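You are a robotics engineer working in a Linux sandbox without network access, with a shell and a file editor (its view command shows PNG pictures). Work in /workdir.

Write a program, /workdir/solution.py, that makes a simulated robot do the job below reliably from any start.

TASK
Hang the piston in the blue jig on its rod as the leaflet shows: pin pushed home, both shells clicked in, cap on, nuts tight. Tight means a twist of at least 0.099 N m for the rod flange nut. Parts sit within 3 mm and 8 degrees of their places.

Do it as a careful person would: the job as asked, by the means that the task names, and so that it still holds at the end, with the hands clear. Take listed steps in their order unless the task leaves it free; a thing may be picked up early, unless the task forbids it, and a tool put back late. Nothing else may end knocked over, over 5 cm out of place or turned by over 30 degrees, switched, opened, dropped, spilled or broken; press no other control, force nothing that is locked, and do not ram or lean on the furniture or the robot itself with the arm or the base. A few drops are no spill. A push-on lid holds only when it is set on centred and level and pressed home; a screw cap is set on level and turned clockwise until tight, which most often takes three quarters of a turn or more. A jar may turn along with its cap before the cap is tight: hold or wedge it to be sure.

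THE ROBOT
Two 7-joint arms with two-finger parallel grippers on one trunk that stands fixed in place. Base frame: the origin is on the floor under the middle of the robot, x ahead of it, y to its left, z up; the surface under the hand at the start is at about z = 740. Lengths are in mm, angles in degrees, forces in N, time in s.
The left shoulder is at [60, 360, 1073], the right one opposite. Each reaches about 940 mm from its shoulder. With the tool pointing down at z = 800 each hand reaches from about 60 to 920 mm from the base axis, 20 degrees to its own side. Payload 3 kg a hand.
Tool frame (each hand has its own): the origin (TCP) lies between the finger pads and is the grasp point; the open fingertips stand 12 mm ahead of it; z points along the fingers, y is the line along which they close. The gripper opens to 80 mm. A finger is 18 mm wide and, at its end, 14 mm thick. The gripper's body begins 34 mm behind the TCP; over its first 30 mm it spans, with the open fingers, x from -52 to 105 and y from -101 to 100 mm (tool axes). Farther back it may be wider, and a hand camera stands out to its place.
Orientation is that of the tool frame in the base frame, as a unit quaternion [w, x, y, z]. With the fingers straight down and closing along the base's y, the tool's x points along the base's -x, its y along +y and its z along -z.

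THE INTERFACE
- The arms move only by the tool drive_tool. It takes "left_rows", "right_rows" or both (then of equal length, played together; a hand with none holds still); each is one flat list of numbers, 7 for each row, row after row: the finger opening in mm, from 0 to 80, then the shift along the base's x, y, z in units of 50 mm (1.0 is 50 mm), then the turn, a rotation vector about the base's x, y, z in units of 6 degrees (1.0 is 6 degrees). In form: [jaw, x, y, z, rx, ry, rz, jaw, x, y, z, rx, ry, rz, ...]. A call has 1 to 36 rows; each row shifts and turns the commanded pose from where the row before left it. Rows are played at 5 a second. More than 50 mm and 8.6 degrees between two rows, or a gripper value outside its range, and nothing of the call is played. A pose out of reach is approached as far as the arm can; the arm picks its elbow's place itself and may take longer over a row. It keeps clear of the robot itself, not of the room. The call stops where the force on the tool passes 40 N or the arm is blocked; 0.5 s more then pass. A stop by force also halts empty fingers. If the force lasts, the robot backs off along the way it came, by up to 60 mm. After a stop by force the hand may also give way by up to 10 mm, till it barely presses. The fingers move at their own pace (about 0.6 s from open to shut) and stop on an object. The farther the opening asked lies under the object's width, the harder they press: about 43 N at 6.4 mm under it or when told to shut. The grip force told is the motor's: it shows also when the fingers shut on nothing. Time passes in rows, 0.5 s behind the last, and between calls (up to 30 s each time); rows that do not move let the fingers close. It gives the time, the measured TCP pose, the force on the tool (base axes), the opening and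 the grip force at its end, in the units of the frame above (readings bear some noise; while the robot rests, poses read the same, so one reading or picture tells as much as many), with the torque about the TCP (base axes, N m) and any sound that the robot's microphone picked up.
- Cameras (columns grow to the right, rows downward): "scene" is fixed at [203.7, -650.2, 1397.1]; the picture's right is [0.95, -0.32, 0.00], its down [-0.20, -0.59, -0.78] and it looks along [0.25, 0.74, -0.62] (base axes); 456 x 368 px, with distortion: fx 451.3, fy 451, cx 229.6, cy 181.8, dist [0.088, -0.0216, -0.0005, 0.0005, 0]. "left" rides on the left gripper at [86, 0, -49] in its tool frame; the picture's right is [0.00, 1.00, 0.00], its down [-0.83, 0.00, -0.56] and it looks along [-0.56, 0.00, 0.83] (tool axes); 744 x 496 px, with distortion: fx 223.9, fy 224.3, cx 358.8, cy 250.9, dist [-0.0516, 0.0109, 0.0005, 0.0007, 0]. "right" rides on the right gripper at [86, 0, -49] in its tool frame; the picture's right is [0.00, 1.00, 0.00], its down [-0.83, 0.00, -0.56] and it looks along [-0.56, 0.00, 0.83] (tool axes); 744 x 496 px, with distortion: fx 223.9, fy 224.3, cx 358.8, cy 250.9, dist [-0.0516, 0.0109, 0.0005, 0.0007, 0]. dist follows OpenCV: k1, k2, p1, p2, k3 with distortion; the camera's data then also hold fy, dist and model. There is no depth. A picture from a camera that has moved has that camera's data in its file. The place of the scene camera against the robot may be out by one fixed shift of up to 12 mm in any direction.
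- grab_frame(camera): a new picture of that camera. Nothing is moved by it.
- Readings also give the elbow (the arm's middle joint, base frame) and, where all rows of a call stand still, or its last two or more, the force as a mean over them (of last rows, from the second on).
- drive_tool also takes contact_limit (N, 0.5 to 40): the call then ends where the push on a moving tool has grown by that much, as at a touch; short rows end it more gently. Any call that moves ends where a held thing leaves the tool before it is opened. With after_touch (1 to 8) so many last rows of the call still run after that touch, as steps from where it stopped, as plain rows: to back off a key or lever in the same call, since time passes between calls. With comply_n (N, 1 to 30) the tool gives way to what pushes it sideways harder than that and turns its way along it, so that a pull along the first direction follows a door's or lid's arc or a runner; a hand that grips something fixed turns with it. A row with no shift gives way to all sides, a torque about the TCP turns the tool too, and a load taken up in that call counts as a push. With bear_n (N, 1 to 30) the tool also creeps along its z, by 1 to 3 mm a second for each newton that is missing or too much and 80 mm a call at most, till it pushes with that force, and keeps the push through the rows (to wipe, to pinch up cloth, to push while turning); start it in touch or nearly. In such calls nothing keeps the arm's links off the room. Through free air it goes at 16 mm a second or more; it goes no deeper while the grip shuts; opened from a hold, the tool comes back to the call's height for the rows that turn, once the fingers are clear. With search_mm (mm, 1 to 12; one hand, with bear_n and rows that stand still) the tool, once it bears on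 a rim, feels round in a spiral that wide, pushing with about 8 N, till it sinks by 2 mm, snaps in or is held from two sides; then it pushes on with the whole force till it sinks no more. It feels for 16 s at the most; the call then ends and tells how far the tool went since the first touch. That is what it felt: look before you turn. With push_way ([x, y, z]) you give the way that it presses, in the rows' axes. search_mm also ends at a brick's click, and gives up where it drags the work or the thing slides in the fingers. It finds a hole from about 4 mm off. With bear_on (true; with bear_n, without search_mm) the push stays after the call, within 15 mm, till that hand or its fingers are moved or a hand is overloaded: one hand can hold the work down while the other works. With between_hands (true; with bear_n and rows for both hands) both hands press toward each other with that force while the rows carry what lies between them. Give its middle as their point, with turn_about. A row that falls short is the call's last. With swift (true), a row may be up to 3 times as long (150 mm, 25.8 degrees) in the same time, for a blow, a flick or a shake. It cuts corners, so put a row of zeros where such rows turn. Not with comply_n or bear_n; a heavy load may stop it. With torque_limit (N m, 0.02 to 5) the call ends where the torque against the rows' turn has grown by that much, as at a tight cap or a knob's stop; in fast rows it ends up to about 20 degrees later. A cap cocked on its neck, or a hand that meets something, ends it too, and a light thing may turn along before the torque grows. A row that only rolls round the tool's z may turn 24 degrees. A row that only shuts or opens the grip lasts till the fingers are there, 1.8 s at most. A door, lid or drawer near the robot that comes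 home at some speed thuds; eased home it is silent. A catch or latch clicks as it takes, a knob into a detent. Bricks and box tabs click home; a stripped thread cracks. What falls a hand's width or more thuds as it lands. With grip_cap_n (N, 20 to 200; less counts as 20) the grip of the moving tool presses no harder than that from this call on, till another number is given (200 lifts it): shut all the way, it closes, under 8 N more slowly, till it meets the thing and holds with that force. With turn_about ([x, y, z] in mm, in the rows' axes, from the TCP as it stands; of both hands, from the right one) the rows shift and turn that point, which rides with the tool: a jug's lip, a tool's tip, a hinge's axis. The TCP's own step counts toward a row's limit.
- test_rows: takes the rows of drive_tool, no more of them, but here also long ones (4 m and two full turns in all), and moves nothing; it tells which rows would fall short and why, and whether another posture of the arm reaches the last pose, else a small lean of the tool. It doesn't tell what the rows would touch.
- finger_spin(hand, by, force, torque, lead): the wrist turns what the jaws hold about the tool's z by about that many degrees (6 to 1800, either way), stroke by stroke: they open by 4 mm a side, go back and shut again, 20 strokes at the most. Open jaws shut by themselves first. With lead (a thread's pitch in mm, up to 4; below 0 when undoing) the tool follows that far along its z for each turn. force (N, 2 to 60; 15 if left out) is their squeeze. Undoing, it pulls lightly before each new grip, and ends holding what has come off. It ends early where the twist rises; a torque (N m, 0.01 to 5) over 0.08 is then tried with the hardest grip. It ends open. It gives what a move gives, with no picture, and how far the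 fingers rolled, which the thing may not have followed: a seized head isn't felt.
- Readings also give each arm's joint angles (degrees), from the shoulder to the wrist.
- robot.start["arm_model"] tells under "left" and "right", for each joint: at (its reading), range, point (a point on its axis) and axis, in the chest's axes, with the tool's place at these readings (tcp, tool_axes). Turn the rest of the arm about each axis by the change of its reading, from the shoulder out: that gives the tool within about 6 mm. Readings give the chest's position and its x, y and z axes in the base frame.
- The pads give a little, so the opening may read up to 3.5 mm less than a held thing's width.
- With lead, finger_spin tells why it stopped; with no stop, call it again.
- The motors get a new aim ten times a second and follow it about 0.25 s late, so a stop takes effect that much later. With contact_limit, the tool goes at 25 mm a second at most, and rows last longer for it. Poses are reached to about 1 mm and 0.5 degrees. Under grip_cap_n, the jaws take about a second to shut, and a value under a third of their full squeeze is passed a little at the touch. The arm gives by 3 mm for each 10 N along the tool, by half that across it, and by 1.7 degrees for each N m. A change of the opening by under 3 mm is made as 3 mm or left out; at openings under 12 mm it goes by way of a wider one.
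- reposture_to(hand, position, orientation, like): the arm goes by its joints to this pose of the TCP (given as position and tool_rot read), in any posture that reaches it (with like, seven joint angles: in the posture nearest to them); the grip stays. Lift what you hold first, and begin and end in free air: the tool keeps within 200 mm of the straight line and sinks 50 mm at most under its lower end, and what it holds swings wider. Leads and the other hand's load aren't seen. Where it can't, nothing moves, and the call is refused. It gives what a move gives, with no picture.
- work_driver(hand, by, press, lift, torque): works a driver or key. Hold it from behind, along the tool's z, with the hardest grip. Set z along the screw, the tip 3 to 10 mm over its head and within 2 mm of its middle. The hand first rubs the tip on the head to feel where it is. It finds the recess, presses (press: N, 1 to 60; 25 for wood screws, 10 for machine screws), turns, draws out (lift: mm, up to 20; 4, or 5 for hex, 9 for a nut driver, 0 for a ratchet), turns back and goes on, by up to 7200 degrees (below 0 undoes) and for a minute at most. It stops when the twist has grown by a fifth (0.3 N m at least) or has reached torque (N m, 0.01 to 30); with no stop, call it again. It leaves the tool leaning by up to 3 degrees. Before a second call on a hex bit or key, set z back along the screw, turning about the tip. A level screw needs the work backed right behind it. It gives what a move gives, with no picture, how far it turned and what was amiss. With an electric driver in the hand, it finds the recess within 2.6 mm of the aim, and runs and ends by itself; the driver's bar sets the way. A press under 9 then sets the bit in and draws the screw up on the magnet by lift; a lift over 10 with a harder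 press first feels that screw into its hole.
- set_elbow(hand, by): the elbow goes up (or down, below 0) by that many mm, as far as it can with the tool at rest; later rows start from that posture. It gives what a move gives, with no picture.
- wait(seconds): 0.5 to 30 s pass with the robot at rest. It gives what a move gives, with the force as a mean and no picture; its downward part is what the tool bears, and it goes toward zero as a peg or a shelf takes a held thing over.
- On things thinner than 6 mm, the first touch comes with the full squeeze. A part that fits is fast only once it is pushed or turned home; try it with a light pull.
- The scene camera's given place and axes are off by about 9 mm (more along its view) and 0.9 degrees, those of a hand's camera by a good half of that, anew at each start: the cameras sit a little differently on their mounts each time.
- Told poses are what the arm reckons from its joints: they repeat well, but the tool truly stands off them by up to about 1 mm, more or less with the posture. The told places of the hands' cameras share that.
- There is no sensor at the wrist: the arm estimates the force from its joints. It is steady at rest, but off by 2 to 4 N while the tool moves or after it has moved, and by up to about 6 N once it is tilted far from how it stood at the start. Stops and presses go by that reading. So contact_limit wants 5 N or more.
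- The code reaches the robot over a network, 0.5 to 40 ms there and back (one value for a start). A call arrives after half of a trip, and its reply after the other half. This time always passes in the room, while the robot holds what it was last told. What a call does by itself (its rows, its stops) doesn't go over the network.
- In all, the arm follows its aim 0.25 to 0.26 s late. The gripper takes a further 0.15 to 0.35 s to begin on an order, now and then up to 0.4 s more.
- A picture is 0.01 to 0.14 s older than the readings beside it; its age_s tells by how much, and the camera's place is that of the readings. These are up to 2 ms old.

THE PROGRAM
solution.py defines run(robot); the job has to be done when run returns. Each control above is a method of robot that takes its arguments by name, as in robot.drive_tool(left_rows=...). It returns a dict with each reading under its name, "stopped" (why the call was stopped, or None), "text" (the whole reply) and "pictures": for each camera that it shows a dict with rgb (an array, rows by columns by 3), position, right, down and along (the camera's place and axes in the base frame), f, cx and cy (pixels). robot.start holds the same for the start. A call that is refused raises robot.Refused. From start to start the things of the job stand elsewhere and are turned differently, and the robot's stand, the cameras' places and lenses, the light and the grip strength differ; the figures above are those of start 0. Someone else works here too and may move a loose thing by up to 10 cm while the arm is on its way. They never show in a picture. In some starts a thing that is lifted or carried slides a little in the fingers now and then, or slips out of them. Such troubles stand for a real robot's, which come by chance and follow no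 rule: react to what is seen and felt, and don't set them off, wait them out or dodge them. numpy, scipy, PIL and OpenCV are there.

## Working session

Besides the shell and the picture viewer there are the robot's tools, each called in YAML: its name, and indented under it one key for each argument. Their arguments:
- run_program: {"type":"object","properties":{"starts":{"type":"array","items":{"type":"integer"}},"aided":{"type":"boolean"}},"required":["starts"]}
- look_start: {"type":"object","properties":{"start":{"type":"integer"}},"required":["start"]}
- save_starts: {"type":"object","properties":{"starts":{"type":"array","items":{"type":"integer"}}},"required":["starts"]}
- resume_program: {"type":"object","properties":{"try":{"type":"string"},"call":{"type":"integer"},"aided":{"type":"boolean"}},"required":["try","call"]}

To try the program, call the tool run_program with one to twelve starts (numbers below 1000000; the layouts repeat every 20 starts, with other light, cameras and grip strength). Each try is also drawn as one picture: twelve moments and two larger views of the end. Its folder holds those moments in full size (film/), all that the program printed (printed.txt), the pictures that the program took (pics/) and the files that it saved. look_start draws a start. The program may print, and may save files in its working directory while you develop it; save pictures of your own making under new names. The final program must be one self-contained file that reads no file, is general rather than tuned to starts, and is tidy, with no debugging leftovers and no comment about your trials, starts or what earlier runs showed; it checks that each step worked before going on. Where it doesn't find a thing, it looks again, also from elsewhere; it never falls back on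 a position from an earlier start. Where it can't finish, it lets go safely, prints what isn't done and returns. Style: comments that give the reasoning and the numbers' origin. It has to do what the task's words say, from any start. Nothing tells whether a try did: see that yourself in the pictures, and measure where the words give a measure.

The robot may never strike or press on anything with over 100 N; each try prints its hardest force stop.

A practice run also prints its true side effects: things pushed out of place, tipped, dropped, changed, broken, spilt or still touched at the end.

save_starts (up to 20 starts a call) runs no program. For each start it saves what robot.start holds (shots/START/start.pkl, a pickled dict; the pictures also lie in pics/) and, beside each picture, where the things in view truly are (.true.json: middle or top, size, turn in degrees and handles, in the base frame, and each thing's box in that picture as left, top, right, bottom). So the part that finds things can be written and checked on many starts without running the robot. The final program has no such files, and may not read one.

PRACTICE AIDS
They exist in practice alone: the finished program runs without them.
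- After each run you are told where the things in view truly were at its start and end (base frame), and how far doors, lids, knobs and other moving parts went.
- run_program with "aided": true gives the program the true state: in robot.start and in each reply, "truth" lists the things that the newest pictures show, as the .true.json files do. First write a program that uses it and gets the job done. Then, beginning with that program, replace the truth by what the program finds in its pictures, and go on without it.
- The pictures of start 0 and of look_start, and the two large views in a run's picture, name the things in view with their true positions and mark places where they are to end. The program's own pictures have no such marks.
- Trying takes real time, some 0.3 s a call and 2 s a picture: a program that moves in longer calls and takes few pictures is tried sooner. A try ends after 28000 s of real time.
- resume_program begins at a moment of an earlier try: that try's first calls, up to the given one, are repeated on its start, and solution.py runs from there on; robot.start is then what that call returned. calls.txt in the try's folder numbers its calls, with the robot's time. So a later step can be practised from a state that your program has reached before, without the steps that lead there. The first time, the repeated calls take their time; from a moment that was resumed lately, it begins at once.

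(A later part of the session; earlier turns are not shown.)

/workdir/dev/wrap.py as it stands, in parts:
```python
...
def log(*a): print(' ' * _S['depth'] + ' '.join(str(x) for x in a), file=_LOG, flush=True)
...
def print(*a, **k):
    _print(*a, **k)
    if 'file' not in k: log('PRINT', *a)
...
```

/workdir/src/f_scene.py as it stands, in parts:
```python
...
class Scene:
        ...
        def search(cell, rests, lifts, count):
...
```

run_program:
  starts: [40,41,42,43,44,45,46,47]
  aided: true

```text
start 40: the program ran to its end; ended at 1031 s after 477 calls; force stops 0; side effects: none; picture: runs/036_start40/film.png
truly, at the start (base frame, mm): short connecting rod middle [406.0, 174.0, 751.0], turned -149.0 degrees; short wrist pin middle [614.0, -113.0, 757.0], turned -96.0 degrees; rod cap middle [593.0, 78.0, 754.0], turned -42.0 degrees; copper bearing shell middle [570.0, -300.0, 749.0], turned 143.0 degrees; silver bearing shell middle [342.0, 44.0, 749.0], turned 119.0 degrees; rod flange nut middle [326.0, -141.0, 746.0], turned -169.0 degrees; rod flange nut middle [453.0, -159.0, 746.0], turned -152.0 degrees; shell board middle [610.0, -153.0, 751.0], turned 174.0 degrees; new piston middle [500.0, 0.0, 779.0], turned -180.0 degrees; scrap tray middle [530.0, -430.0, 755.0], turned -90.0 degrees; leaflet middle [798.0, 22.0, 873.0], turned -82.0 degrees
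truly, at the end (base frame, mm): short connecting rod middle [499.0, 0.0, 851.0], turned 1.0 degrees; rod cap middle [499.0, 0.0, 909.0], turned 1.0 degrees; rod flange nut middle [499.0, 30.0, 929.0], turned -160.0 degrees; rod flange nut middle [500.0, -30.0, 929.0], turned 142.0 degrees; pump cover middle [350.0, -695.0, 755.0], turned -90.0 degrees; hex key middle [350.0, -835.0, 788.0], turned -90.0 degrees; wear plate middle [350.0, -545.0, 743.0], turned -90.0 degrees; cover screw middle [462.0, -760.0, 766.0], turned -90.0 degrees; key block middle [350.0, -835.0, 760.0], turned -90.0 degrees; new gear middle [515.0, -767.0, 783.0], turned -90.0 degrees; cover screw middle [462.0, -830.0, 766.0], turned -90.0 degrees; gear block middle [490.0, -795.0, 755.0], turned -90.0 degrees; new gear middle [515.0, -823.0, 783.0], turned -90.0 degrees; rusty gear middle [601.0, -760.0, 757.0], turned -90.0 degrees; scrap tray middle [530.0, -430.0, 755.0], turned -90.0 degrees; rusty gear middle [601.0, -830.0, 757.0], turned -90.0 degrees
Done: pin home, both shells clicked in, cap on, both nuts tight.
calls 477 views 78 time 1031 cpu 201

start 41: the program ran to its end; ended at 983 s after 461 calls; force stops 0; side effects: none; picture: runs/036_start41/film.png
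truly, at the start (base frame, mm): short connecting rod middle [677.0, 221.0, 751.0], turned -164.0 degrees; short wrist pin middle [656.0, -84.0, 757.0], turned -95.0 degrees; rod cap middle [517.0, -42.0, 754.0], turned -2.0 degrees; copper bearing shell middle [526.0, -141.0, 749.0], turned 108.0 degrees; silver bearing shell middle [473.0, -197.0, 749.0], turned 134.0 degrees; rod flange nut middle [453.0, 111.0, 746.0], turned -67.0 degrees; rod flange nut middle [785.0, -118.0, 746.0], turned -13.0 degrees; shell board middle [652.0, -124.0, 751.0], turned 175.0 degrees; new piston middle [650.0, 50.0, 779.0], turned -180.0 degrees; scrap tray middle [680.0, -380.0, 755.0], turned -90.0 degrees; wear plate middle [500.0, -495.0, 743.0], turned -90.0 degrees
truly, at the end (base frame, mm): short connecting rod middle [650.0, 50.0, 851.0], turned -1.0 degrees; short wrist pin middle [650.0, 50.0, 783.0], turned 87.0 degrees; rod cap middle [650.0, 49.0, 909.0], turned 179.0 degrees; copper bearing shell middle [650.0, 50.0, 884.0], turned -1.0 degrees; silver bearing shell middle [650.0, 49.0, 906.0], turned -180.0 degrees; rod flange nut middle [649.0, 20.0, 929.0], turned -98.0 degrees; rod flange nut middle [650.0, 80.0, 929.0], turned 21.0 degrees; hex key middle [500.0, -785.0, 788.0], turned -90.0 degrees; pump cover middle [500.0, -645.0, 755.0], turned -90.0 degrees; key block middle [500.0, -785.0, 760.0], turned -90.0 degrees; wear plate middle [500.0, -495.0, 743.0], turned -90.0 degrees; cover screw middle [612.0, -710.0, 766.0], turned -90.0 degrees; gear block middle [640.0, -745.0, 755.0], turned -90.0 degrees; new gear middle [665.0, -717.0, 783.0], turned -90.0 degrees; new gear middle [665.0, -773.0, 783.0], turned -90.0 degrees
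Setback: the fingers missed the first nut
Done: pin home, both shells clicked in, cap on, both nuts tight.
calls 461 views 76 time 983 cpu 229

start 42: the program ran to its end; ended at 1094 s after 535 calls; force stops 0; side effects: none; picture: runs/036_start42/film.png
truly, at the start (base frame, mm): short connecting rod middle [380.0, 157.0, 751.0], turned -94.0 degrees; short wrist pin middle [414.0, -87.0, 757.0], turned -83.0 degrees; rod cap middle [523.0, 169.0, 754.0], turned -108.0 degrees; copper bearing shell middle [302.0, 68.0, 749.0], turned -92.0 degrees; silver bearing shell middle [559.0, -94.0, 749.0], turned -49.0 degrees; rod flange nut middle [319.0, -184.0, 746.0], turned 50.0 degrees; rod flange nut middle [336.0, -144.0, 746.0], turned -173.0 degrees; scrap tray middle [480.0, -380.0, 755.0], turned -90.0 degrees; shell board middle [419.0, -127.0, 751.0], turned -173.0 degrees; leaflet middle [704.0, 46.0, 873.0], turned -89.0 degrees; new piston middle [450.0, 50.0, 779.0], turned -180.0 degrees; leaflet middle [749.0, -570.0, 873.0], turned -90.0 degrees
truly, at the end (base frame, mm): short connecting rod middle [450.0, 50.0, 851.0], turned 0.0 degrees; rod cap middle [450.0, 50.0, 909.0], turned 0.0 degrees; copper bearing shell middle [450.0, 50.0, 884.0], turned 0.0 degrees; rod flange nut middle [450.0, 80.0, 929.0], turned 81.0 degrees; rod flange nut middle [450.0, 20.0, 929.0], turned -158.0 degrees; hex key middle [300.0, -785.0, 788.0], turned -90.0 degrees; pump cover middle [300.0, -645.0, 755.0], turned -90.0 degrees; cover screw middle [412.0, -710.0, 766.0], turned -90.0 degrees; key block middle [300.0, -785.0, 760.0], turned -90.0 degrees; new gear middle [465.0, -717.0, 783.0], turned -90.0 degrees; cover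 screw middle [412.0, -780.0, 766.0], turned -90.0 degrees; gear block middle [440.0, -745.0, 755.0], turned -90.0 degrees; new gear middle [465.0, -773.0, 783.0], turned -90.0 degrees; wear plate middle [300.0, -495.0, 743.0], turned -90.0 degrees; rusty gear middle [551.0, -710.0, 757.0], turned -90.0 degrees; rusty gear middle [551.0, -780.0, 757.0], turned -90.0 degrees
Setback: the left arm fell short
Setback: the silver shell slipped out of the fingers
Done: pin home, both shells clicked in, cap on, both nuts tight.
calls 535 views 77 time 1094 cpu 191

start 43: the program ran to its end; ended at 1630 s after 855 calls; force stops 0; side effects: none; picture: runs/036_start43/film.png
truly, at the start (base frame, mm): short connecting rod middle [484.0, 82.0, 751.0], turned 173.0 degrees; short wrist pin middle [487.0, -193.0, 757.0], turned -89.0 degrees; rod cap middle [691.0, 184.0, 754.0], turned 141.0 degrees; copper bearing shell middle [380.0, -230.0, 749.0], turned 49.0 degrees; silver bearing shell middle [449.0, -66.0, 749.0], turned 43.0 degrees; rod flange nut middle [566.0, -146.0, 746.0], turned 52.0 degrees; rod flange nut middle [620.0, -97.0, 746.0], turned -13.0 degrees; new piston middle [550.0, -50.0, 779.0], turned -180.0 degrees; shell board middle [488.0, -233.0, 751.0], turned -179.0 degrees; leaflet middle [807.0, -99.0, 873.0], turned -97.0 degrees; scrap tray middle [580.0, -480.0, 755.0], turned -90.0 degrees
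truly, at the end (base frame, mm): short connecting rod middle [550.0, -50.0, 851.0], turned 1.0 degrees; short wrist pin middle [550.0, -50.0, 783.0], turned -90.0 degrees; rod cap middle [550.0, -50.0, 909.0], turned 0.0 degrees; copper bearing shell middle [549.0, -50.0, 883.0], turned -179.0 degrees; rod flange nut middle [550.0, -80.0, 929.0], turned -97.0 degrees; rod flange nut middle [549.0, -20.0, 929.0], turned -159.0 degrees; pump cover middle [400.0, -745.0, 755.0], turned -90.0 degrees; wear plate middle [400.0, -595.0, 743.0], turned -90.0 degrees; hex key middle [400.0, -885.0, 788.0], turned -90.0 degrees; key block middle [400.0, -885.0, 760.0], turned -90.0 degrees; cover screw middle [512.0, -810.0, 766.0], turned -90.0 degrees; new gear middle [565.0, -817.0, 783.0], turned -90.0 degrees; cover screw middle [512.0, -880.0, 766.0], turned -90.0 degrees; gear block middle [540.0, -845.0, 755.0], turned -90.0 degrees; new gear middle [565.0, -873.0, 783.0], turned -90.0 degrees; scrap tray middle [580.0, -480.0, 755.0], turned -90.0 degrees
Setback: the pin would not go in
Setback: the pin would not go in
Setback: the pin would not go in
Done: pin home, both shells clicked in, cap on, both nuts tight.
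calls 855 views 85 time 1630 cpu 221

start 44: the program ran to its end; ended at 964 s after 442 calls; force stops 0; side effects: none; picture: runs/036_start44/film.png
truly, at the start (base frame, mm): short connecting rod middle [735.0, 182.0, 751.0], turned 177.0 degrees; short wrist pin middle [797.0, -171.0, 757.0], turned -80.0 degrees; rod cap middle [599.0, 55.0, 754.0], turned 35.0 degrees; copper bearing shell middle [794.0, -93.0, 749.0], turned -74.0 degrees; silver bearing shell middle [613.0, -184.0, 749.0], turned 157.0 degrees; rod flange nut middle [719.0, -115.0, 746.0], turned -93.0 degrees; rod flange nut middle [606.0, -129.0, 746.0], turned 69.0 degrees; new piston middle [750.0, 0.0, 779.0], turned -180.0 degrees; shell board middle [804.0, -211.0, 751.0], turned -170.0 degrees; scrap tray middle [780.0, -430.0, 755.0], turned -90.0 degrees
truly, at the end (base frame, mm): short connecting rod middle [750.0, 0.0, 851.0], turned 0.0 degrees; short wrist pin middle [750.0, 0.0, 783.0], turned -89.0 degrees; rod cap middle [750.0, 0.0, 909.0], turned -180.0 degrees; copper bearing shell middle [750.0, 0.0, 884.0], turned 0.0 degrees; silver bearing shell middle [750.0, 0.0, 906.0], turned -180.0 degrees; rod flange nut middle [750.0, -30.0, 929.0], turned -157.0 degrees; rod flange nut middle [750.0, 30.0, 929.0], turned 82.0 degrees; pump cover middle [600.0, -695.0, 755.0], turned -90.0 degrees; hex key middle [600.0, -835.0, 788.0], turned -90.0 degrees; wear plate middle [600.0, -545.0, 743.0], turned -90.0 degrees; key block middle [600.0, -835.0, 760.0], turned -90.0 degrees
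Done: pin home, both shells clicked in, cap on, both nuts tight.
calls 442 views 69 time 964 cpu 173

start 45: the program ran to its end; ended at 1092 s after 528 calls; force stops 0; side effects: none; picture: runs/036_start45/film.png
truly, at the start (base frame, mm): short connecting rod middle [481.0, 183.0, 751.0], turned -163.0 degrees; short wrist pin middle [513.0, -53.0, 757.0], turned -93.0 degrees; rod cap middle [630.0, 241.0, 754.0], turned -7.0 degrees; copper bearing shell middle [579.0, -267.0, 749.0], turned 9.0 degrees; silver bearing shell middle [355.0, -63.0, 749.0], turned 59.0 degrees; rod flange nut middle [666.0, -12.0, 746.0], turned 4.0 degrees; rod flange nut middle [614.0, 71.0, 746.0], turned 126.0 degrees; shell board middle [510.0, -93.0, 751.0], turned 177.0 degrees; new piston middle [550.0, 50.0, 779.0], turned -180.0 degrees; leaflet middle [847.0, 18.0, 873.0], turned -86.0 degrees; scrap tray middle [580.0, -380.0, 755.0], turned -90.0 degrees
truly, at the end (base frame, mm): short connecting rod middle [550.0, 50.0, 851.0], turned 180.0 degrees; rod cap middle [550.0, 50.0, 909.0], turned -179.0 degrees; copper bearing shell middle [550.0, 50.0, 884.0], turned 180.0 degrees; rod flange nut middle [550.0, 20.0, 929.0], turned 28.0 degrees; rod flange nut middle [550.0, 80.0, 929.0], turned -157.0 degrees; hex key middle [400.0, -785.0, 788.0], turned -90.0 degrees; pump cover middle [400.0, -645.0, 755.0], turned -90.0 degrees; key block middle [400.0, -785.0, 760.0], turned -90.0 degrees; cover screw middle [512.0, -710.0, 766.0], turned -90.0 degrees; wear plate middle [400.0, -495.0, 743.0], turned -90.0 degrees; cover screw middle [512.0, -780.0, 766.0], turned -90.0 degrees; new gear middle [565.0, -717.0, 783.0], turned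 -90.0 degrees; gear block middle [540.0, -745.0, 755.0], turned -90.0 degrees; new gear middle [565.0, -773.0, 783.0], turned -90.0 degrees; rusty gear middle [651.0, -710.0, 757.0], turned -90.0 degrees; rusty gear middle [651.0, -780.0, 757.0], turned -90.0 degrees
Done: pin home, both shells clicked in, cap on, both nuts tight.
calls 528 views 78 time 1092 cpu 201

start 46: the program ran to its end; ended at 939 s after 436 calls; force stops 0; side effects: none; picture: runs/036_start46/film.png
truly, at the start (base frame, mm): short connecting rod middle [567.0, 246.0, 751.0], turned -160.0 degrees; short wrist pin middle [618.0, -73.0, 757.0], turned -71.0 degrees; rod cap middle [474.0, 336.0, 754.0], turned 99.0 degrees; copper bearing shell middle [433.0, -2.0, 749.0], turned 155.0 degrees; silver bearing shell middle [597.0, -155.0, 755.0], turned -143.0 degrees; rod flange nut middle [514.0, 70.0, 746.0], turned 9.0 degrees; rod flange nut middle [392.0, -137.0, 746.0], turned 13.0 degrees; shell board middle [631.0, -111.0, 751.0], turned -161.0 degrees; new piston middle [600.0, 100.0, 779.0], turned -180.0 degrees; scrap tray middle [630.0, -330.0, 755.0], turned -90.0 degrees; leaflet middle [848.0, 166.0, 873.0], turned -80.0 degrees
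truly, at the end (base frame, mm): short connecting rod middle [600.0, 100.0, 851.0], turned 0.0 degrees; rod cap middle [599.0, 100.0, 909.0], turned 0.0 degrees; copper bearing shell middle [600.0, 100.0, 884.0], turned 0.0 degrees; silver bearing shell middle [599.0, 100.0, 906.0], turned -180.0 degrees; rod flange nut middle [600.0, 70.0, 929.0], turned -37.0 degrees; rod flange nut middle [599.0, 130.0, 929.0], turned 82.0 degrees; hex key middle [450.0, -735.0, 788.0], turned -90.0 degrees; key block middle [450.0, -735.0, 760.0], turned -90.0 degrees; pump cover middle [450.0, -595.0, 755.0], turned -90.0 degrees; cover screw middle [562.0, -660.0, 766.0], turned -90.0 degrees; cover screw middle [562.0, -730.0, 766.0], turned -90.0 degrees; wear plate middle [450.0, -445.0, 743.0], turned -90.0 degrees; gear block middle [590.0, -695.0, 755.0], turned -90.0 degrees; new gear middle [615.0, -667.0, 783.0], turned -90.0 degrees; new gear middle [615.0, -723.0, 783.0], turned -90.0 degrees
Done: pin home, both shells clicked in, cap on, both nuts tight.
calls 436 views 68 time 939 cpu 206

start 47: the program ran to its end; ended at 1040 s after 493 calls; force stops 0; side effects: none; picture: runs/036_start47/film.png
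truly, at the start (base frame, mm): short connecting rod middle [428.0, 124.0, 751.0], turned -173.0 degrees; short wrist pin middle [581.0, -165.0, 757.0], turned -80.0 degrees; rod cap middle [604.0, 34.0, 754.0], turned -76.0 degrees; copper bearing shell middle [517.0, -89.0, 749.0], turned 87.0 degrees; silver bearing shell middle [431.0, -161.0, 749.0], turned -68.0 degrees; rod flange nut middle [301.0, -154.0, 746.0], turned 7.0 degrees; rod flange nut middle [445.0, -118.0, 746.0], turned 153.0 degrees; shell board middle [588.0, -205.0, 751.0], turned -170.0 degrees; new piston middle [500.0, 0.0, 779.0], turned -180.0 degrees; leaflet middle [784.0, -10.0, 873.0], turned -85.0 degrees; scrap tray middle [530.0, -430.0, 755.0], turned -90.0 degrees
truly, at the end (base frame, mm): short connecting rod middle [500.0, 0.0, 851.0], turned 0.0 degrees; rod cap middle [499.0, 0.0, 909.0], turned -179.0 degrees; copper bearing shell middle [500.0, 0.0, 884.0], turned 1.0 degrees; rod flange nut middle [499.0, 30.0, 929.0], turned 83.0 degrees; rod flange nut middle [500.0, -30.0, 929.0], turned 22.0 degrees; pump cover middle [350.0, -695.0, 755.0], turned -90.0 degrees; hex key middle [350.0, -835.0, 788.0], turned -90.0 degrees; wear plate middle [350.0, -545.0, 743.0], turned -90.0 degrees; cover screw middle [462.0, -760.0, 766.0], turned -90.0 degrees; key block middle [350.0, -835.0, 760.0], turned -90.0 degrees; new gear middle [515.0, -767.0, 783.0], turned -90.0 degrees; cover screw middle [462.0, -830.0, 766.0], turned -90.0 degrees; gear block middle [490.0, -795.0, 755.0], turned -90.0 degrees; new gear middle [515.0, -823.0, 783.0], turned -90.0 degrees; rusty gear middle [601.0, -760.0, 757.0], turned -90.0 degrees; scrap tray middle [530.0, -430.0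, 755.0], turned -90.0 degrees
Done: pin home, both shells clicked in, cap on, both nuts tight.
calls 493 views 78 time 1040 cpu 183
```

```bash
cd /workdir; cat dev/l.py; W=170 python3 dev/l.py 036_start43 "=== fit_rod" "=== fit_copper" | grep -v "view" | awk '/^ *#/{c++; if(c<=4||c%25==0)print; next}{c=0;print}' | head -150
```

```text
# l.py RUN FROM [TO] [nth]: compact log; env J=1 joints, A=1 all moves
import sys,re,glob,os
L=open(sorted(glob.glob(f'/workdir/runs/{sys.argv[1]}*/log.txt'))[0]).read().splitlines()
a=sys.argv[2] if len(sys.argv)>2 else ''; b=sys.argv[3] if len(sys.argv)>3 else ''
i=[k for k,l in enumerate(L) if re.search(a,l)][int(sys.argv[4]) if len(sys.argv)>4 else 0]
j=next((k for k in range(i+1,len(L)) if b and re.search(b,L[k])),len(L)-1)
out=[]
for l in L[i:j+1]:
    if re.match(r' *view \d+$',l): continue
    l=l.replace(', ',',').rstrip()
    if not os.environ.get('J'): l=re.sub(r' J \[[^]]*\]','',l); l=re.sub(r' like \[[^]]*\]','',l)
    l=re.sub(r'stopped in row (\d+) \((left|right) hand\): the force on the t?o?o?( |$)',r'T\1 ',l)
    l=re.sub(r"\{'contact_limit': ([0-9.]+)\}",lambda m:'<%g>'%float(m[1]),l)
    l=l.replace('(the readings are from after the stop); the commanded pose is now the measured one','').replace('TRUE-est','err').replace('score ','sc').replace('.0,',',').replace('.0]',']').replace('-0,','0,').replace('-0]','0]')
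    l=re.sub(r' F \[[^]]*\]( +T\d+ *| *| J .*)$',r'\1',l).rstrip(); l=re.sub(r' \(cpu \d+s\)','',l); l=re.sub(r' t\d+ ',' ',l)
    if not os.environ.get('A') and re.match(r' *#\d+ . (repos|drive) \[[^]]*\] w [0-9.]+( J \[[^]]*\])?$',l) and not (out and 'PICK' in out[-2 if len(out)>1 else -1] and '<8>' in out[-1]): continue
    out.append(re.sub(r'(?<=\S)  +',' ',l)[:int(os.environ.get('W',200))])
k=0
while k<len(out):
    n=k
    while n<len(out) and re.search(r'drive<[68]>',out[n]): n+=1
    if n-k>7: print(*out[k:k+2],'   ... %d more'%(n-k-5),*out[n-3:n],sep='\n'); k=n
    else: print(out[k]); k+=1
=== fit_rod
 APPROACH rod to_go [13.2]
  locate rod half (25,25): [482.8,81.1,751] up [-1,0,0] sc0.69 err [1.2,0.9,0] tilt 90 yaw 173.0
 PICK rod right grip 2 open 41 cost 13.3 [478.4,82.2,755.8] tilt 18 yaw 166
  #47 r drive<8> [478.4,82.6,755.2] w 40.9
  #48 r drive [478.1,82.8,755.4] w 22.7
 CHOSE to fit the rod: right #0 cost 3.2 [545.5,-50.7,845.8] tilt 72 yaw -180
 slid? 0.60 [2.3,-0.1,-1.3] 0.0
 refit rod held sc0.51 moved [0.4,0.1,-0.2] [0.2,0,-0.5] at [550.1,-53,891.5] err [-0.1,2,2.5] tilt 1 yaw 0.0
 refit piston sc0.58 moved [-0.2,-1,0] [0,0,0.1] at [550.1,-51.7,778.8] err [-0.1,1.7,0.2] tilt 0 yaw -180.0
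 #62 r drive<8> [545.9,-51.3,876.7] w 22.7
 #63 r drive<6> [545.1,-51.7,863.9] w 22.7
 #64 r drive<8> [546,-50.9,843.3] w 22.7 T10
 refit rod sc0.41 moved [-0.9,-0.9,-0.1] [0.1,0,-0.8] at [549.1,-52.5,851.2] err [-0.1,1.5,-0.2] tilt 1 yaw 0.0
=== fit_pin
 APPROACH pin to_go [13.4 11.5]
  locate pin half (25,25): [487.1,-193.3,757] up [0,0,1] sc0.51 err [-0.1,0.3,0] tilt 90 yaw -89.0
 PICK pin left grip 2 open 42 cost 15.5 [458.1,-193.9,765] tilt 20 yaw 1
  #86 l drive<8> [458.1,-193.9,765.2] w 42.0
  #87 l drive [458.3,-194.2,765.2] w 16.8
 CHOSE to fit the pin: left #2 cost 3.0 [500.1,-55.9,789.7] tilt 36 yaw -10
 slid? 0.48 [0,0,-0.5] -0.0
 refit pin held sc0.47 moved [-0.2,0,-0.2] [0,-0.1,0] at [480.6,-51.8,783.7] err [-0.6,-0.2,-0.7] tilt 91 yaw -89.0
 refit piston sc0.35 moved [-0.3,-0.1,0] [0,0,-0.4] at [549.8,-51.7,778.8] err [0.2,1.7,0.2] tilt 0 yaw -180.0
 refit piston sc0.41 moved [-0.2,-0.1,0.1] [0,0,-5.3] at [549.9,-51.8,778.8] err [0.1,1.8,0.2] tilt 0 yaw -180.0
 #99 l drive<8> [460.2,-47.6,789.6] w 16.8
 #100 l drive<6> [472.4,-49.6,789.7] w 16.8
   ... 82 more
 #183 l drive<6> [463.9,-62.7,792.2] w 16.8 T10
 #184 l drive<8> [458.1,-63,786.8] w 16.8
 #185 l drive<6> [463.7,-63.8,786.4] w 16.8 T12
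PRINT Setback: the pin would not go in
PUT DOWN pin
 drop cost 13.5 at [380.1,59.5,767.7] tool tilt 70 yaw -100 up [-1,0,0]
 slid? 0.74 [-5.9,0,4.1] -1.0
 refit pin held sc0.59 moved [0.2,0,0] [0,0.1,0] at [380.7,60,813.6] err [-0.7,0,0.4] tilt 0 yaw 170.0
 #193 l drive<8> [379.1,52.2,800.3] w 16.8
 #194 l drive<8> [378.8,51.8,795.6] w 16.8 T8
=== fit_pin
 APPROACH pin to_go [14.2 11.4]
  locate pin half (25,25): [379.5,59.4,767.7] up [-1,0,0] sc0.59 err [0.5,0.6,0.3] tilt 0 yaw 170.0
 PICK pin left grip 0 open 42 cost 9.9 [386.1,64,797.7] tilt 63 yaw 35
  #210 l drive<8> [386.8,63.8,797.8] w 41.7
  #211 l drive [386.9,63.9,797.9] w 16.8
 CHOSE to fit the pin: left #11 cost 1.4 [498.7,-51.3,789.8] tilt 39 yaw -19
 slid? 0.42 [-0.4,0,-0.9] 0.0
 refit pin held sc0.43 moved [-0.4,0,-0.9] [0,0,0] at [480.4,-45.5,784.7] err [0.6,-0.5,-0.7] tilt 90 yaw 85.0
 refit piston sc0.34 moved [0,0.1,0] [0,0,0.4] at [549.9,-51.8,778.8] err [0.1,1.8,0.2] tilt 0 yaw -179.0
 refit piston sc0.34 moved [0,0.1,0] [0,0,0.4] at [549.9,-51.8,778.8] err [0.1,1.8,0.2] tilt 0 yaw -179.0
 #222 l drive<8> [458.6,-47.5,789.8] w 16.5
 #223 l drive<6> [470.4,-49.9,789.6] w 16.5
   ... 80 more
 #304 l drive<6> [461.2,-59.5,792.4] w 16.5 T9
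 #305 l drive<8> [457.8,-60.3,787.1] w 16.5
 #306 l drive<6> [461,-60.6,786.9] w 16.5 T8
PRINT Setback: the pin would not go in
PUT DOWN pin
 drop cost 13.2 at [380.1,59.5,767.7] tool tilt 63 yaw -85 up [-1,0,0]
 slid? 0.68 [-3.1,0,1.3] 1.0
 refit pin held sc0.59 moved [0.1,0,0.1] [0,0.4,0] at [380.5,60,813.4] err [-0.5,0,-1.4] tilt 0 yaw 50.0
 #314 l drive<8> [381,52,802.3] w 16.5
 #315 l drive<8> [381,52,799] w 16.5 T7
=== fit_pin
 APPROACH pin to_go [14.3 11.5]
  locate pin half (25,25): [379.4,59.7,767.7] up [-1,0,0] sc0.59 err [0.6,0.3,0.3] tilt 0 yaw 50.0
 PICK pin left grip 0 open 42 cost 10.2 [386,64.3,797.7] tilt 63 yaw 34
  #330 l drive<8> [385.3,64.2,797.6] w 41.7
  #331 l drive [385.4,64.2,797.6] w 16.8
 CHOSE to fit the pin: left #18 cost 1.7 [498.9,-49.6,790.6] tilt 31 yaw -12
 slid? 0.48 [0.5,0,-2.1] 0.0
 refit pin held sc0.41 moved [-0.6,0,-1] [0,-0.1,0] at [480.5,-46.4,784.2] err [-0.5,0.4,-0.2] tilt 90 yaw 75.0
 refit piston sc0.27 moved [0.1,0.3,0] [0,0,0.2] at [550,-51.5,778.8] err [0,1.5,0.2] tilt 0 yaw -177.0
 refit piston sc0.47 moved [0.3,0.8,0] [0,0,8.6] at [550.1,-51,778.8] err [-0.1,1,0.2] tilt 0 yaw -177.0
 #346 l drive<8> [459.7,-59.2,788.4] w 16.8
 #347 l drive<6> [464.5,-58.6,788.7] w 16.8 T12
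   ... 79 more
 #427 l drive<6> [464.6,-71.6,792.2] w 16.8 T11
 #428 l drive<8> [460.8,-72.7,786.4] w 16.8
 #429 l drive<6> [464.6,-72.3,786.1] w 16.8 T10
PRINT Setback: the pin would not go in
PUT DOWN pin
 drop cost 13.5 at [380.1,59.5,767.7] tool tilt 63 yaw -85 up [-1,0,0]
 slid? 0.62 [-3.3,0,0.9] 1.0
 refit pin held sc0.57 moved [-0.1,0,-0.3] [0,0.3,0] at [380.1,59.8,813.2] err [-0.1,0.2,-0.2] tilt 1 yaw -70.0
 #437 l drive<8> [380.7,53.5,801.7] w 16.8
 #438 l drive<8> [380.5,53.7,797.3] w 16.8 T8
=== fit_pin
 APPROACH pin to_go [12.8 11.6]
  locate pin half (25,25): [379.5,59.5,767.7] up [-1,0,0] sc0.63 err [1.5,0.5,0.3] tilt 0 yaw -70.0
 PICK pin right grip 0 open 42 cost 10.2 [378.8,67.5,797.7] tilt 63 yaw 95
  #459 r drive<8> [378.7,67.1,797.4] w 41.7
  #460 r drive [378.8,67.1,797.5] w 16.8
 CHOSE to fit the pin: right #3 cost 1.6 [499,-50.5,789.8] tilt 39 yaw 18
 slid? 0.37 [-0.3,0,-0.8] -0.0
 refit pin held sc0.37 moved [-0.4,0,-0.8] [0,-0.3,0] at [480.3,-55.5,782.3] err [-0.3,-0.5,0.7] tilt 91 yaw -86.0
 refit piston sc0.46 moved [-0.1,-0.1,-0.1] [0,0,0.6] at [550,-51,778.7] err [1,1,0.3] tilt 0 yaw -174.0
 #477 r drive<8> [459.3,-55.1,788.2] w 16.8
 #478 r drive<6> [471.9,-52.8,788.2] w 16.8
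 #479 r drive<8> [499.4,-50.4,788.8] w 16.8
 CHOSE to push the pin: right #2 cost 4.0 [501.6,-34.3,788.4] tilt 32 yaw 5
 refit piston sc0.55 moved [0,0.5,0] [0,0,0] at [550,-50.5,778.7] err [1,0.5,0.3] tilt 0 yaw -174.0
 #498 r drive<12> [507.4,-32.1,787.4] w 27.7 T23
=== fit_copper
```

```bash
cd /workdir && ls runs/036_start43/s*piston* && cat dev/snap.py && sed -n 1,368p src/d_vision.py | grep -n "def \|class " && sed -n '/^def edge_points/,/^class Search/p' src/d_vision.py; grep -n calibrate runs/036_start43/log.txt
```

```text
runs/036_start43/s016_refit_piston.pkl
runs/036_start43/s021_refit_piston.pkl
runs/036_start43/s026_refit_piston.pkl
runs/036_start43/s031_refit_piston.pkl
runs/036_start43/s036_refit_piston.pkl
runs/036_start43/s038_refit_piston.pkl
# snap.py RUN pat [pat..]: overlay of the fitted bodies on the snapshot's views
exec(open('/workdir/dev/common.py').read())
items=[]
for pat in sys.argv[2:]:
    vs,bs,os_=rsnap(sys.argv[1],pat)
    items+=[(v,bs[:1],f'{pat} v{v.n}',os_) for v in vs[-3:]]
draw(items,cols=min(3,len(items)),size=(520,440))
8:class Body:
16:    def __init__(self, solid, T, prior=None, frame=np.eye(3), pivot=(0, 0, 0), held=False):
22:    def placed(self, view):
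25:    def again(self, nudge=np.zeros(6)):
32:    def offset(self):
36:    def step(self, d):
42:def doubled(v):
48:def told_camera(picture):
53:class View:
56:    def __init__(self, picture, tool, opening, mount):
73:    def camera(self):
76:    def adrift(self, body, spread):
88:    def pixels(self, X):
99:    def project(self, P):
102:    def inside(self, uv, margin=5):
105:    def sample(self, uv, image=None):
109:    def shows(self, P, screens):
117:    def uncovered(self, screens):
130:    def edge_near(self, uv, normal, reach):
145:def edge_points(body, view, others, spacing=1.8):
157:def match_edges(body, view, others, reach):
169:def agreement(body, views, screens, masks=None):
184:def fit(bodies, views, reaches=(5, 3, 2, 1.5), screens=(), mounts=(), masks=None):
230:def settle(body, views, screens, masks=None, reaches=(4, 2.5, 1.5)):
238:def refit(body, views, screens, nudges=(), masks=None):
246:def hemisphere(count):
252:class Search:
263:    def __init__(self, solid, views, masks, centre, half, cell, floors=()):
281:    def tensor(self, level):
301:    def layer(self, level, k):
307:    def places(self, rest, yaws, count=3, lifts=(0,), points=70):
335:def mount_from_pads(view):
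348:def warmth(shell, views, screens):
357:def six_sidedness(nut, view, screens):
def edge_points(body, view, others, spacing=1.8):
    """Points of the body's edges that the view should show: own place, pixel and normal there."""
    T, solid = body.placed(view), body.solid
    eye = apply(inv(T), view.camera[:3, 3])
    P, along = solid.outline(eye, spacing * norm(eye - solid.middle) / view.focal[0])
    screens = [b for b in others if b is not body] + [view.hand] * bool(solid.prisms)
    keep = view.shows(apply(T, P), screens)
    P, along = P[keep], along[keep]
    uv = view.project(apply(T, P))
    return P, uv, unit(view.project(apply(T, P + 0.1 * along)) - uv)[:, ::-1] * (1, -1)


def match_edges(body, view, others, reach):
    """Edge points of the body, the picture's edges nearest to them, normals and weights."""
    P, uv, normal = edge_points(body, view, others)
    if len(P) < 3:
        return None
    offset, strength = view.edge_near(uv, normal, reach)
    found = uv + normal * offset[:, None]
    parallel = np.clip((unit(view.sample(found, view.edges)[0]) * doubled(normal)).sum(1), 0, 1)
    # Grain gives slopes of about 2 a pixel; from 14 on an edge counts in full.
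    return P, found, normal, np.clip((strength - 2.5) / 11.5, 0, 1) * np.sqrt(parallel)


def agreement(body, views, screens, masks=None):
    """How well the pictures show the body's edges: 0.4 to 0.7 if it is there, else under 0.4.

    Edges that cross the body's own count against it. Where a mask is 0 nothing counts for it.
    """
    total, count = 0.0, 20      # a handful of points may lie on edges by chance
    for k, view in enumerate(views):
        _, uv, normal = edge_points(body, view, screens)
        if len(uv):
            along = (view.sample(uv, view.edges)[0] * doubled(normal)).sum(1)
            total += along @ view.sample(uv, masks[k])[0] if masks else along.sum()
            count += len(uv)
    return float(total / count)


def fit(bodies, views, reaches=(5, 3, 2, 1.5), screens=(), mounts=(), masks=None):
    """Move the bodies (and camera mounts) till their edges lie on the pictures' edges.

    Leaves each body's agreement with the pictures in its score. Returns the first body.
    """
    free = [b for b in (*bodies, *mounts) if b.prior is not None]
    slot = {id(b): slice(6 * k, 6 * k + 6) for k, b in enumerate(free)}
    for reach in reaches:
        matches = [(b, v, m) for b in bodies for v in views
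                   for m in [match_edges(b, v, (*bodies, *screens), reach)] if m]
        for _ in range(3):
            H, g = np.zeros((6 * len(free),) * 2), np.zeros(6 * len(free))
            for b, v, (P, uv, normal, weight) in matches:
                T, camera = b.placed(v), v.camera
                W = apply(T, P)
                X = apply(inv(camera), W)
                now = v.pixels(X)
                miss = ((now - uv) * normal).sum(1)
                slope = np.stack([((v.pixels(X + d) - now) * normal).sum(1)
                                  for d in np.eye(3) * 0.05], 1) / 0.05
                J = np.zeros((len(P), len(g)))
                if id(b) in slot:
                    world = slope @ camera[:3, :3].T
                    axes = v.tool[:3, :3] @ b.frame if b.held else b.frame
                    lever = np.radians(np.cross(W - apply(T, b.pivot), world))
                    J[:, slot[id(b)]] = np.c_[world @ axes, lever @ axes]
                if id(v.mount) in slot:
                    axes = v.mount.T[:3, :3].T @ v.mount.frame
                    lever = np.radians(np.cross(X, slope))
                    J[:, slot[id(v.mount)]] = -np.c_[slope @ axes, lever @ axes]
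                # Neighbouring points err together, so each counts as if good to 3 pixels only.
                w = weight / 9 / (1 + (miss / (0.3 * reach)) ** 2)
                H += (J.T * w) @ J
                g += J.T @ (w * miss)
            for b in free:
                s = slot[id(b)]
                H[s, s] += np.diag(b.prior ** -2)
                g[s] += b.offset() / b.prior ** 2
            change = np.linalg.solve(H, -g)
            for b in free:
                b.step(change[slot[id(b)]])
    for b in bodies:
        b.score = agreement(b, views, (*bodies, *screens), masks)
    return bodies[0]


def settle(body, views, screens, masks=None, reaches=(4, 2.5, 1.5)):
    """Fit one body. Of a few near pictures the last counts most: the hand goes on from there."""
    if len(views) > 3:
        return fit([body], views, reaches, screens, masks=masks)
    views = [view.adrift(body, 0.4 if view is views[-1] else 0.9) for view in views]
    return fit([body], views, reaches, screens, [view.mount for view in views], masks)


def refit(body, views, screens, nudges=(), masks=None):
    """Fit the body anew. Starts that are nudged off it, either way, win only if clearly better."""
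    same = settle(body.again(), views, screens, masks)
    others = [settle(body.again(sign * np.array(nudge)), views, screens, masks, (6, 4, 2.5, 1.5))
              for nudge in nudges for sign in (1, -1)]
    return max([same, *others], key=lambda b: b.score + 0.03 * (b is same))


def hemisphere(count):
    """Evenly spread directions with z >= 0 (a golden spiral)."""
    z, a = (np.arange(count) + 0.5) / count, np.arange(count) * 2.39996
    return np.c_[np.sqrt(1 - z * z) * np.cos(a), np.sqrt(1 - z * z) * np.sin(a), z]


class Search:
43: calibrate True jig [550.1, -50.5, 740.0] piston [550.2, -50.7, 782.8] 0.71 0.52 mounts [array([-1.1, -3.5,  3.2,  0.4,  0.3,  0.2]), array([ 0.3,  2.3, -2.5, -0.1, -0.3,  0.3])] 
```

```bash
cd /workdir && python3 dev/snap.py 036_start43 021_refit_piston 031_refit_piston 036_refit_piston && sed -n 8,145p src/d_vision.py && grep -n "PISTON" -B1 -A8 src/b_models.py
```

```text
class Body:
    """A pose to be fitted, with the solid that shows it.

    The prior says how far it is expected from where it starts: three shifts and three turns in
    the axes `frame`, about the point `pivot` of the solid. With no prior it stays as it is.
    A held body's pose is in the tool's frame.
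    """

    def __init__(self, solid, T, prior=None, frame=np.eye(3), pivot=(0, 0, 0), held=False):
        self.solid, self.T, self.home, self.held = solid, T.copy(), T.copy(), held
        self.prior = None if prior is None else np.array(prior, float)
        self.frame, self.pivot = frame[:3, :3], np.array(pivot, float)
        self.score = 0.0

    def placed(self, view):
        return view.tool @ self.T if self.held else self.T

    def again(self, nudge=np.zeros(6)):
        """A copy to be fitted anew from where this one has got to, or from a step beside."""
        body = Body(self.solid, self.T, self.prior, self.frame, self.pivot, self.held)
        body.step(np.asarray(nudge, float))
        body.home = body.T
        return body

    def offset(self):
        moved = apply(self.T, self.pivot) - apply(self.home, self.pivot)
        return np.r_[moved @ self.frame, turn_of(self.T @ inv(self.home)) @ self.frame]

    def step(self, d):
        centre = apply(self.T, self.pivot)
        change = pose(centre + self.frame @ d[:3], turn(self.frame @ d[3:])) @ pose(-centre)
        self.T = change @ self.T


def doubled(v):
    """Flat vectors at twice their angle, and with their length squared."""
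    x, y = v[..., 0], v[..., 1]
    return np.stack([x * x - y * y, 2 * x * y], -1)


def told_camera(picture):
    axes = np.array([picture[k] for k in ("right", "down", "along")], float).T
    return pose(picture["position"], squared(axes))


class View:
    """One picture of a hand camera. The mount (a Body) holds that camera's error."""

    def __init__(self, picture, tool, opening, mount):
        self.told, self.tool, self.opening, self.mount = told_camera(picture), tool, opening, mount
        self.focal = np.array([picture["f"], picture.get("fy", picture["f"])])
        self.middle = np.array([picture["cx"], picture["cy"]])
        self.dist = np.array(picture.get("dist", np.zeros(5)), float)
        rgb = picture["rgb"].astype(np.float32)
        # A common brightness, so that one scale of edge strength serves every exposure.
        self.rgb = cv2.GaussianBlur(rgb * (125 / max(np.percentile(rgb, 75), 30)), (0, 0), 0.6)
        self.size = np.array(rgb.shape[1::-1])
        self.hand = Body(hand_solid(opening), np.eye(4), held=True)
        # Each pixel's edge as a vector at twice its angle: the two sides of a thin wall add up,
        # and speckles cancel. Its length goes from 0 for grain (slope 1) to 1 (slope over 10).
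        slopes = [cv2.Sobel(self.rgb, cv2.CV_32F, *d, scale=1 / 8) for d in ((1, 0), (0, 1))]
        edges = doubled(np.stack(slopes, -1)).sum(2)
        self.edges = edges / (norm(edges) + 25)[..., None]

    @property
    def camera(self):
        return self.told @ self.mount.T

    def adrift(self, body, spread):
        """This view with a mount of its own, which may shift by `spread` across the body's ray.

        Along the ray it may shift by 2% more: blur makes things look larger or smaller by that.
        """
        ray = apply(inv(self.told) @ body.placed(self), body.solid.middle)
        across = unit(np.cross((0, 1, 0), ray))
        view = copy(self)
        view.mount = Body(None, self.mount.T, (spread, spread, spread + 0.02 * norm(ray), *[0.01] * 3),
                          np.c_[across, np.cross(unit(ray), across), unit(ray)])
        return view

    def pixels(self, X):
        """Where points in the camera's frame appear."""
        z = np.maximum(X[..., 2], 1e-3)
        x, y = np.clip(X[..., 0] / z, -3, 3), np.clip(X[..., 1] / z, -3, 3)
        k1, k2, p1, p2, k3 = self.dist
        r = x * x + y * y
        g = 1 + r * (k1 + r * (k2 + r * k3))
        bent = np.stack([x * g + 2 * p1 * x * y + p2 * (r + 2 * x * x),
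                         y * g + p1 * (r + 2 * y * y) + 2 * p2 * x * y], -1)
        return bent * self.focal + self.middle

    def project(self, P):
        return self.pixels(apply(inv(self.camera), P))

    def inside(self, uv, margin=5):
        return ((uv > margin) & (uv < self.size - 1 - margin)).all(-1)

    def sample(self, uv, image=None):
        u, v = (np.atleast_2d(uv[..., k]).astype(np.float32) for k in (0, 1))
        return cv2.remap(self.rgb if image is None else image, u, v, cv2.INTER_LINEAR)

    def shows(self, P, screens):
        """Which of the points (base frame) are in the picture and behind none of the screens."""
        keep = self.inside(self.project(P))
        for screen in screens:
            i, back = np.flatnonzero(keep), inv(screen.placed(self))
            keep[i] = ~screen.solid.hides(apply(back, P[i]), apply(back, self.camera[:3, 3]))
        return keep

    def uncovered(self, screens):
        """A mask that is 0 where the picture shows the hand or one of the screens, else 1."""
        mask = np.ones(self.rgb.shape[:2], np.uint8)
        share = np.arange(4)[:, None] / 4      # the lens bends long edges, so they are cut up
        for screen in (*screens, self.hand):
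            to_camera = inv(self.camera) @ screen.placed(self)
            for faces in (f for p in screen.solid.prisms if not p.floor for f in p.faces()):
                X = apply(to_camera, faces)
                X = X[X[..., 2].min(1) > 5, :, None]
                for face in self.pixels(X + share * (np.roll(X, -1, 1) - X)):
                    cv2.fillPoly(mask, [face.reshape(-1, 2).round().astype(np.int32)], 0)
        return cv2.erode(mask, np.ones((5, 5), np.uint8), borderValue=0).astype(np.float32)

    def edge_near(self, uv, normal, reach):
        """Offset along the normal and strength of the likeliest edge within reach pixels."""
        at = np.arange(-reach - 1, reach + 1.01, 0.5)
        line = uv[:, None] + at[:, None] * normal[:, None]
        aside = (normal[:, ::-1] * (1, -1))[:, None]
        profile = sum(self.sample(line + k * aside) for k in (-1, 0, 1)) / 3
        slope = norm(profile[:, 2:] - profile[:, :-2])
        left, mid, right = slope[:, :-2], slope[:, 1:-1], slope[:, 2:]
        merit = ((mid > left) & (mid >= right)) * np.sqrt(mid) * np.exp(-(at[2:-2] / reach) ** 2)
        best = np.arange(len(uv)), merit.argmax(1)
        a, b, c = left[best], mid[best], right[best]
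        offset = at[2:-2][best[1]] + 0.25 * (a - c) / np.minimum(a - 2 * b + c, -1e-6)
        return np.clip(offset, -reach, reach), b * (merit[best] > 0)


def edge_points(body, view, others, spacing=1.8):
85-
86:JIG, PISTON, ROD, CAP = jig_solid(), piston_solid(), rod_solid(), cap_solid()
87-BOARD, LEAFLET, SHELL = board_solid(), leaflet_solid(), shell_solid(1)
88-PIN_ON_BOARD = shift(0, 40, 17)
89-TRAY = Solid(Prism(2, 0, 30, rect(-55, 55, -60, 60), rect(-52, 52, -57, 57)), grain=10)
90-# The next work place along the bench, seen from the jig: another leaflet and another jig.
91-NEIGHBOUR = Solid(Prism(2, 0, 270, rect(200, 420, -800, -405), drawn=False),
92-                  Prism(2, 0, 140, rect(-100, 200, -700, -530), drawn=False), grain=30)
93-PIN = Solid(Prism(0, -27.7, 27.7, circle(8.9), circle(5.3)), grain=7)
94-# A nut's origin is in the middle of its flange's face. Along y it measures 13 mm between the
```

View /workdir/dev/v.png

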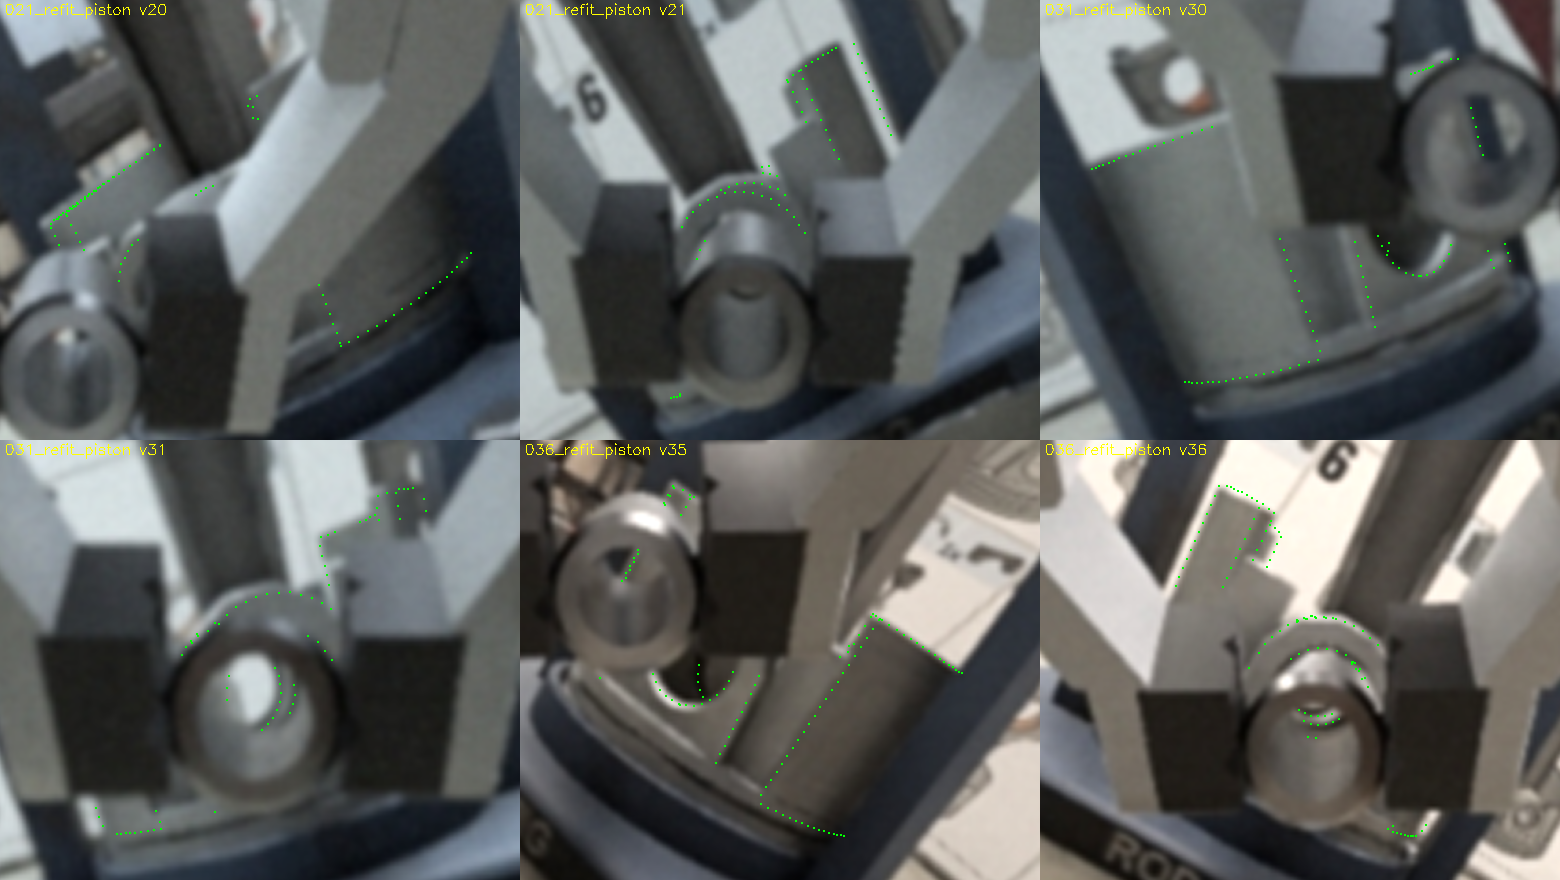

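```bash
cd /workdir && cat > dev/t_tries.py <<'E'
import glob,re,sys,collections
T=collections.defaultdict(list)
for f in sorted(glob.glob('/workdir/runs/%s*/log.txt'%sys.argv[1])):
    L=open(f).read().splitlines(); r=f.split('/')[-2].replace('_start',':')
    for i,l in enumerate(L):
        m=re.search(r'CHOSE to fit the (\w+ ?\w*):',l)
        if not m: continue
        n=0; fits=[]
        for x in L[i+1:]:
            if re.search('CHOSE|PRINT|===|finge|PUT|APPROACH',x): break
            n+="'contact_limit': 6" in x
            k=re.search(r'refit (piston|rod|cap)  score ([.\d]+) moved \[[^]]*\] \[[^,]*, [^,]*, ([^]]*)\]',x)
            if k and n==0: fits.append(k[2]+'/'+k[3])
        T[m[1].split()[-1]].append((r,n,fits))
for k,v in T.items():
    print(k,len(v),'tries',sorted(x[1] for x in v)); print('   ',[x for x in v if x[1]>4 or len(x[2])>1 and k=='pin'])
E
python3 dev/t_tries.py "03[0-6]"
```

```text
rod 32 tries [0, 0, 0, 0, 0, 1, 1, 1, 1, 1, 1, 1, 1, 1, 1, 1, 1, 1, 1, 1, 1, 1, 2, 2, 3, 3, 3, 3, 4, 5, 10, 15]
    [('033:34', 10, ['0.64/0.0']), ('033:35', 15, ['0.64/-0.2']), ('033:35', 5, ['0.56/0.5'])]
pin 28 tries [1, 1, 1, 1, 1, 1, 1, 1, 1, 1, 1, 1, 1, 1, 1, 1, 1, 1, 1, 2, 2, 2, 2, 15, 20, 42, 42, 42]
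    [('031:29', 1, ['0.39/-0.7', '0.39/-0.7']), ('031:31', 20, ['0.45/0.1']), ('031:32', 2, ['0.44/0.2', '0.44/0.2']), ('031:33', 1, ['0.44/-0.2', '0.44/-0.2']), ('032:31', 1, ['0.44/0.4', '0.44/0.4']), ('032:34', 1, ['0.30/-0.0', '0.30/-0.0']), ('032:38', 1, ['0.35/-0.5', '0.35/-0.5']), ('033:34', 1, ['0.34/-0.2', '0.34/-0.2']), ('033:48', 15, ['0.46/-0.6']), ('036:42', 1, ['0.43/-0.3', '0.43/-0.3']), ('036:43', 42, ['0.35/-0.4', '0.41/-5.3']), ('036:43', 42, ['0.34/0.4', '0.34/0.4']), ('036:43', 42, ['0.27/0.2', '0.47/8.6'])]
shell 49 tries [0, 0, 0, 1, 1, 1, 1, 1, 1, 1, 1, 1, 1, 1, 1, 1, 1, 1, 1, 1, 1, 1, 1, 1, 1, 1, 1, 1, 1, 1, 1, 1, 1, 1, 1, 1, 1, 1, 1, 1, 1, 1, 1, 1, 1, 1, 1, 1, 1]
    []
cap 22 tries [0, 1, 1, 1, 1, 1, 1, 1, 1, 1, 1, 1, 1, 1, 1, 1, 1, 1, 1, 1, 1, 16]
    [('031:30', 16, ['0.61/-0.1'])]
nut 44 tries [0, 0, 1, 1, 1, 1, 1, 1, 1, 1, 1, 1, 1, 1, 1, 1, 1, 1, 1, 1, 1, 1, 1, 1, 1, 1, 1, 1, 1, 1, 1, 1, 1, 1, 1, 1, 1, 1, 2, 2, 2, 3, 3, 4]
    []
```

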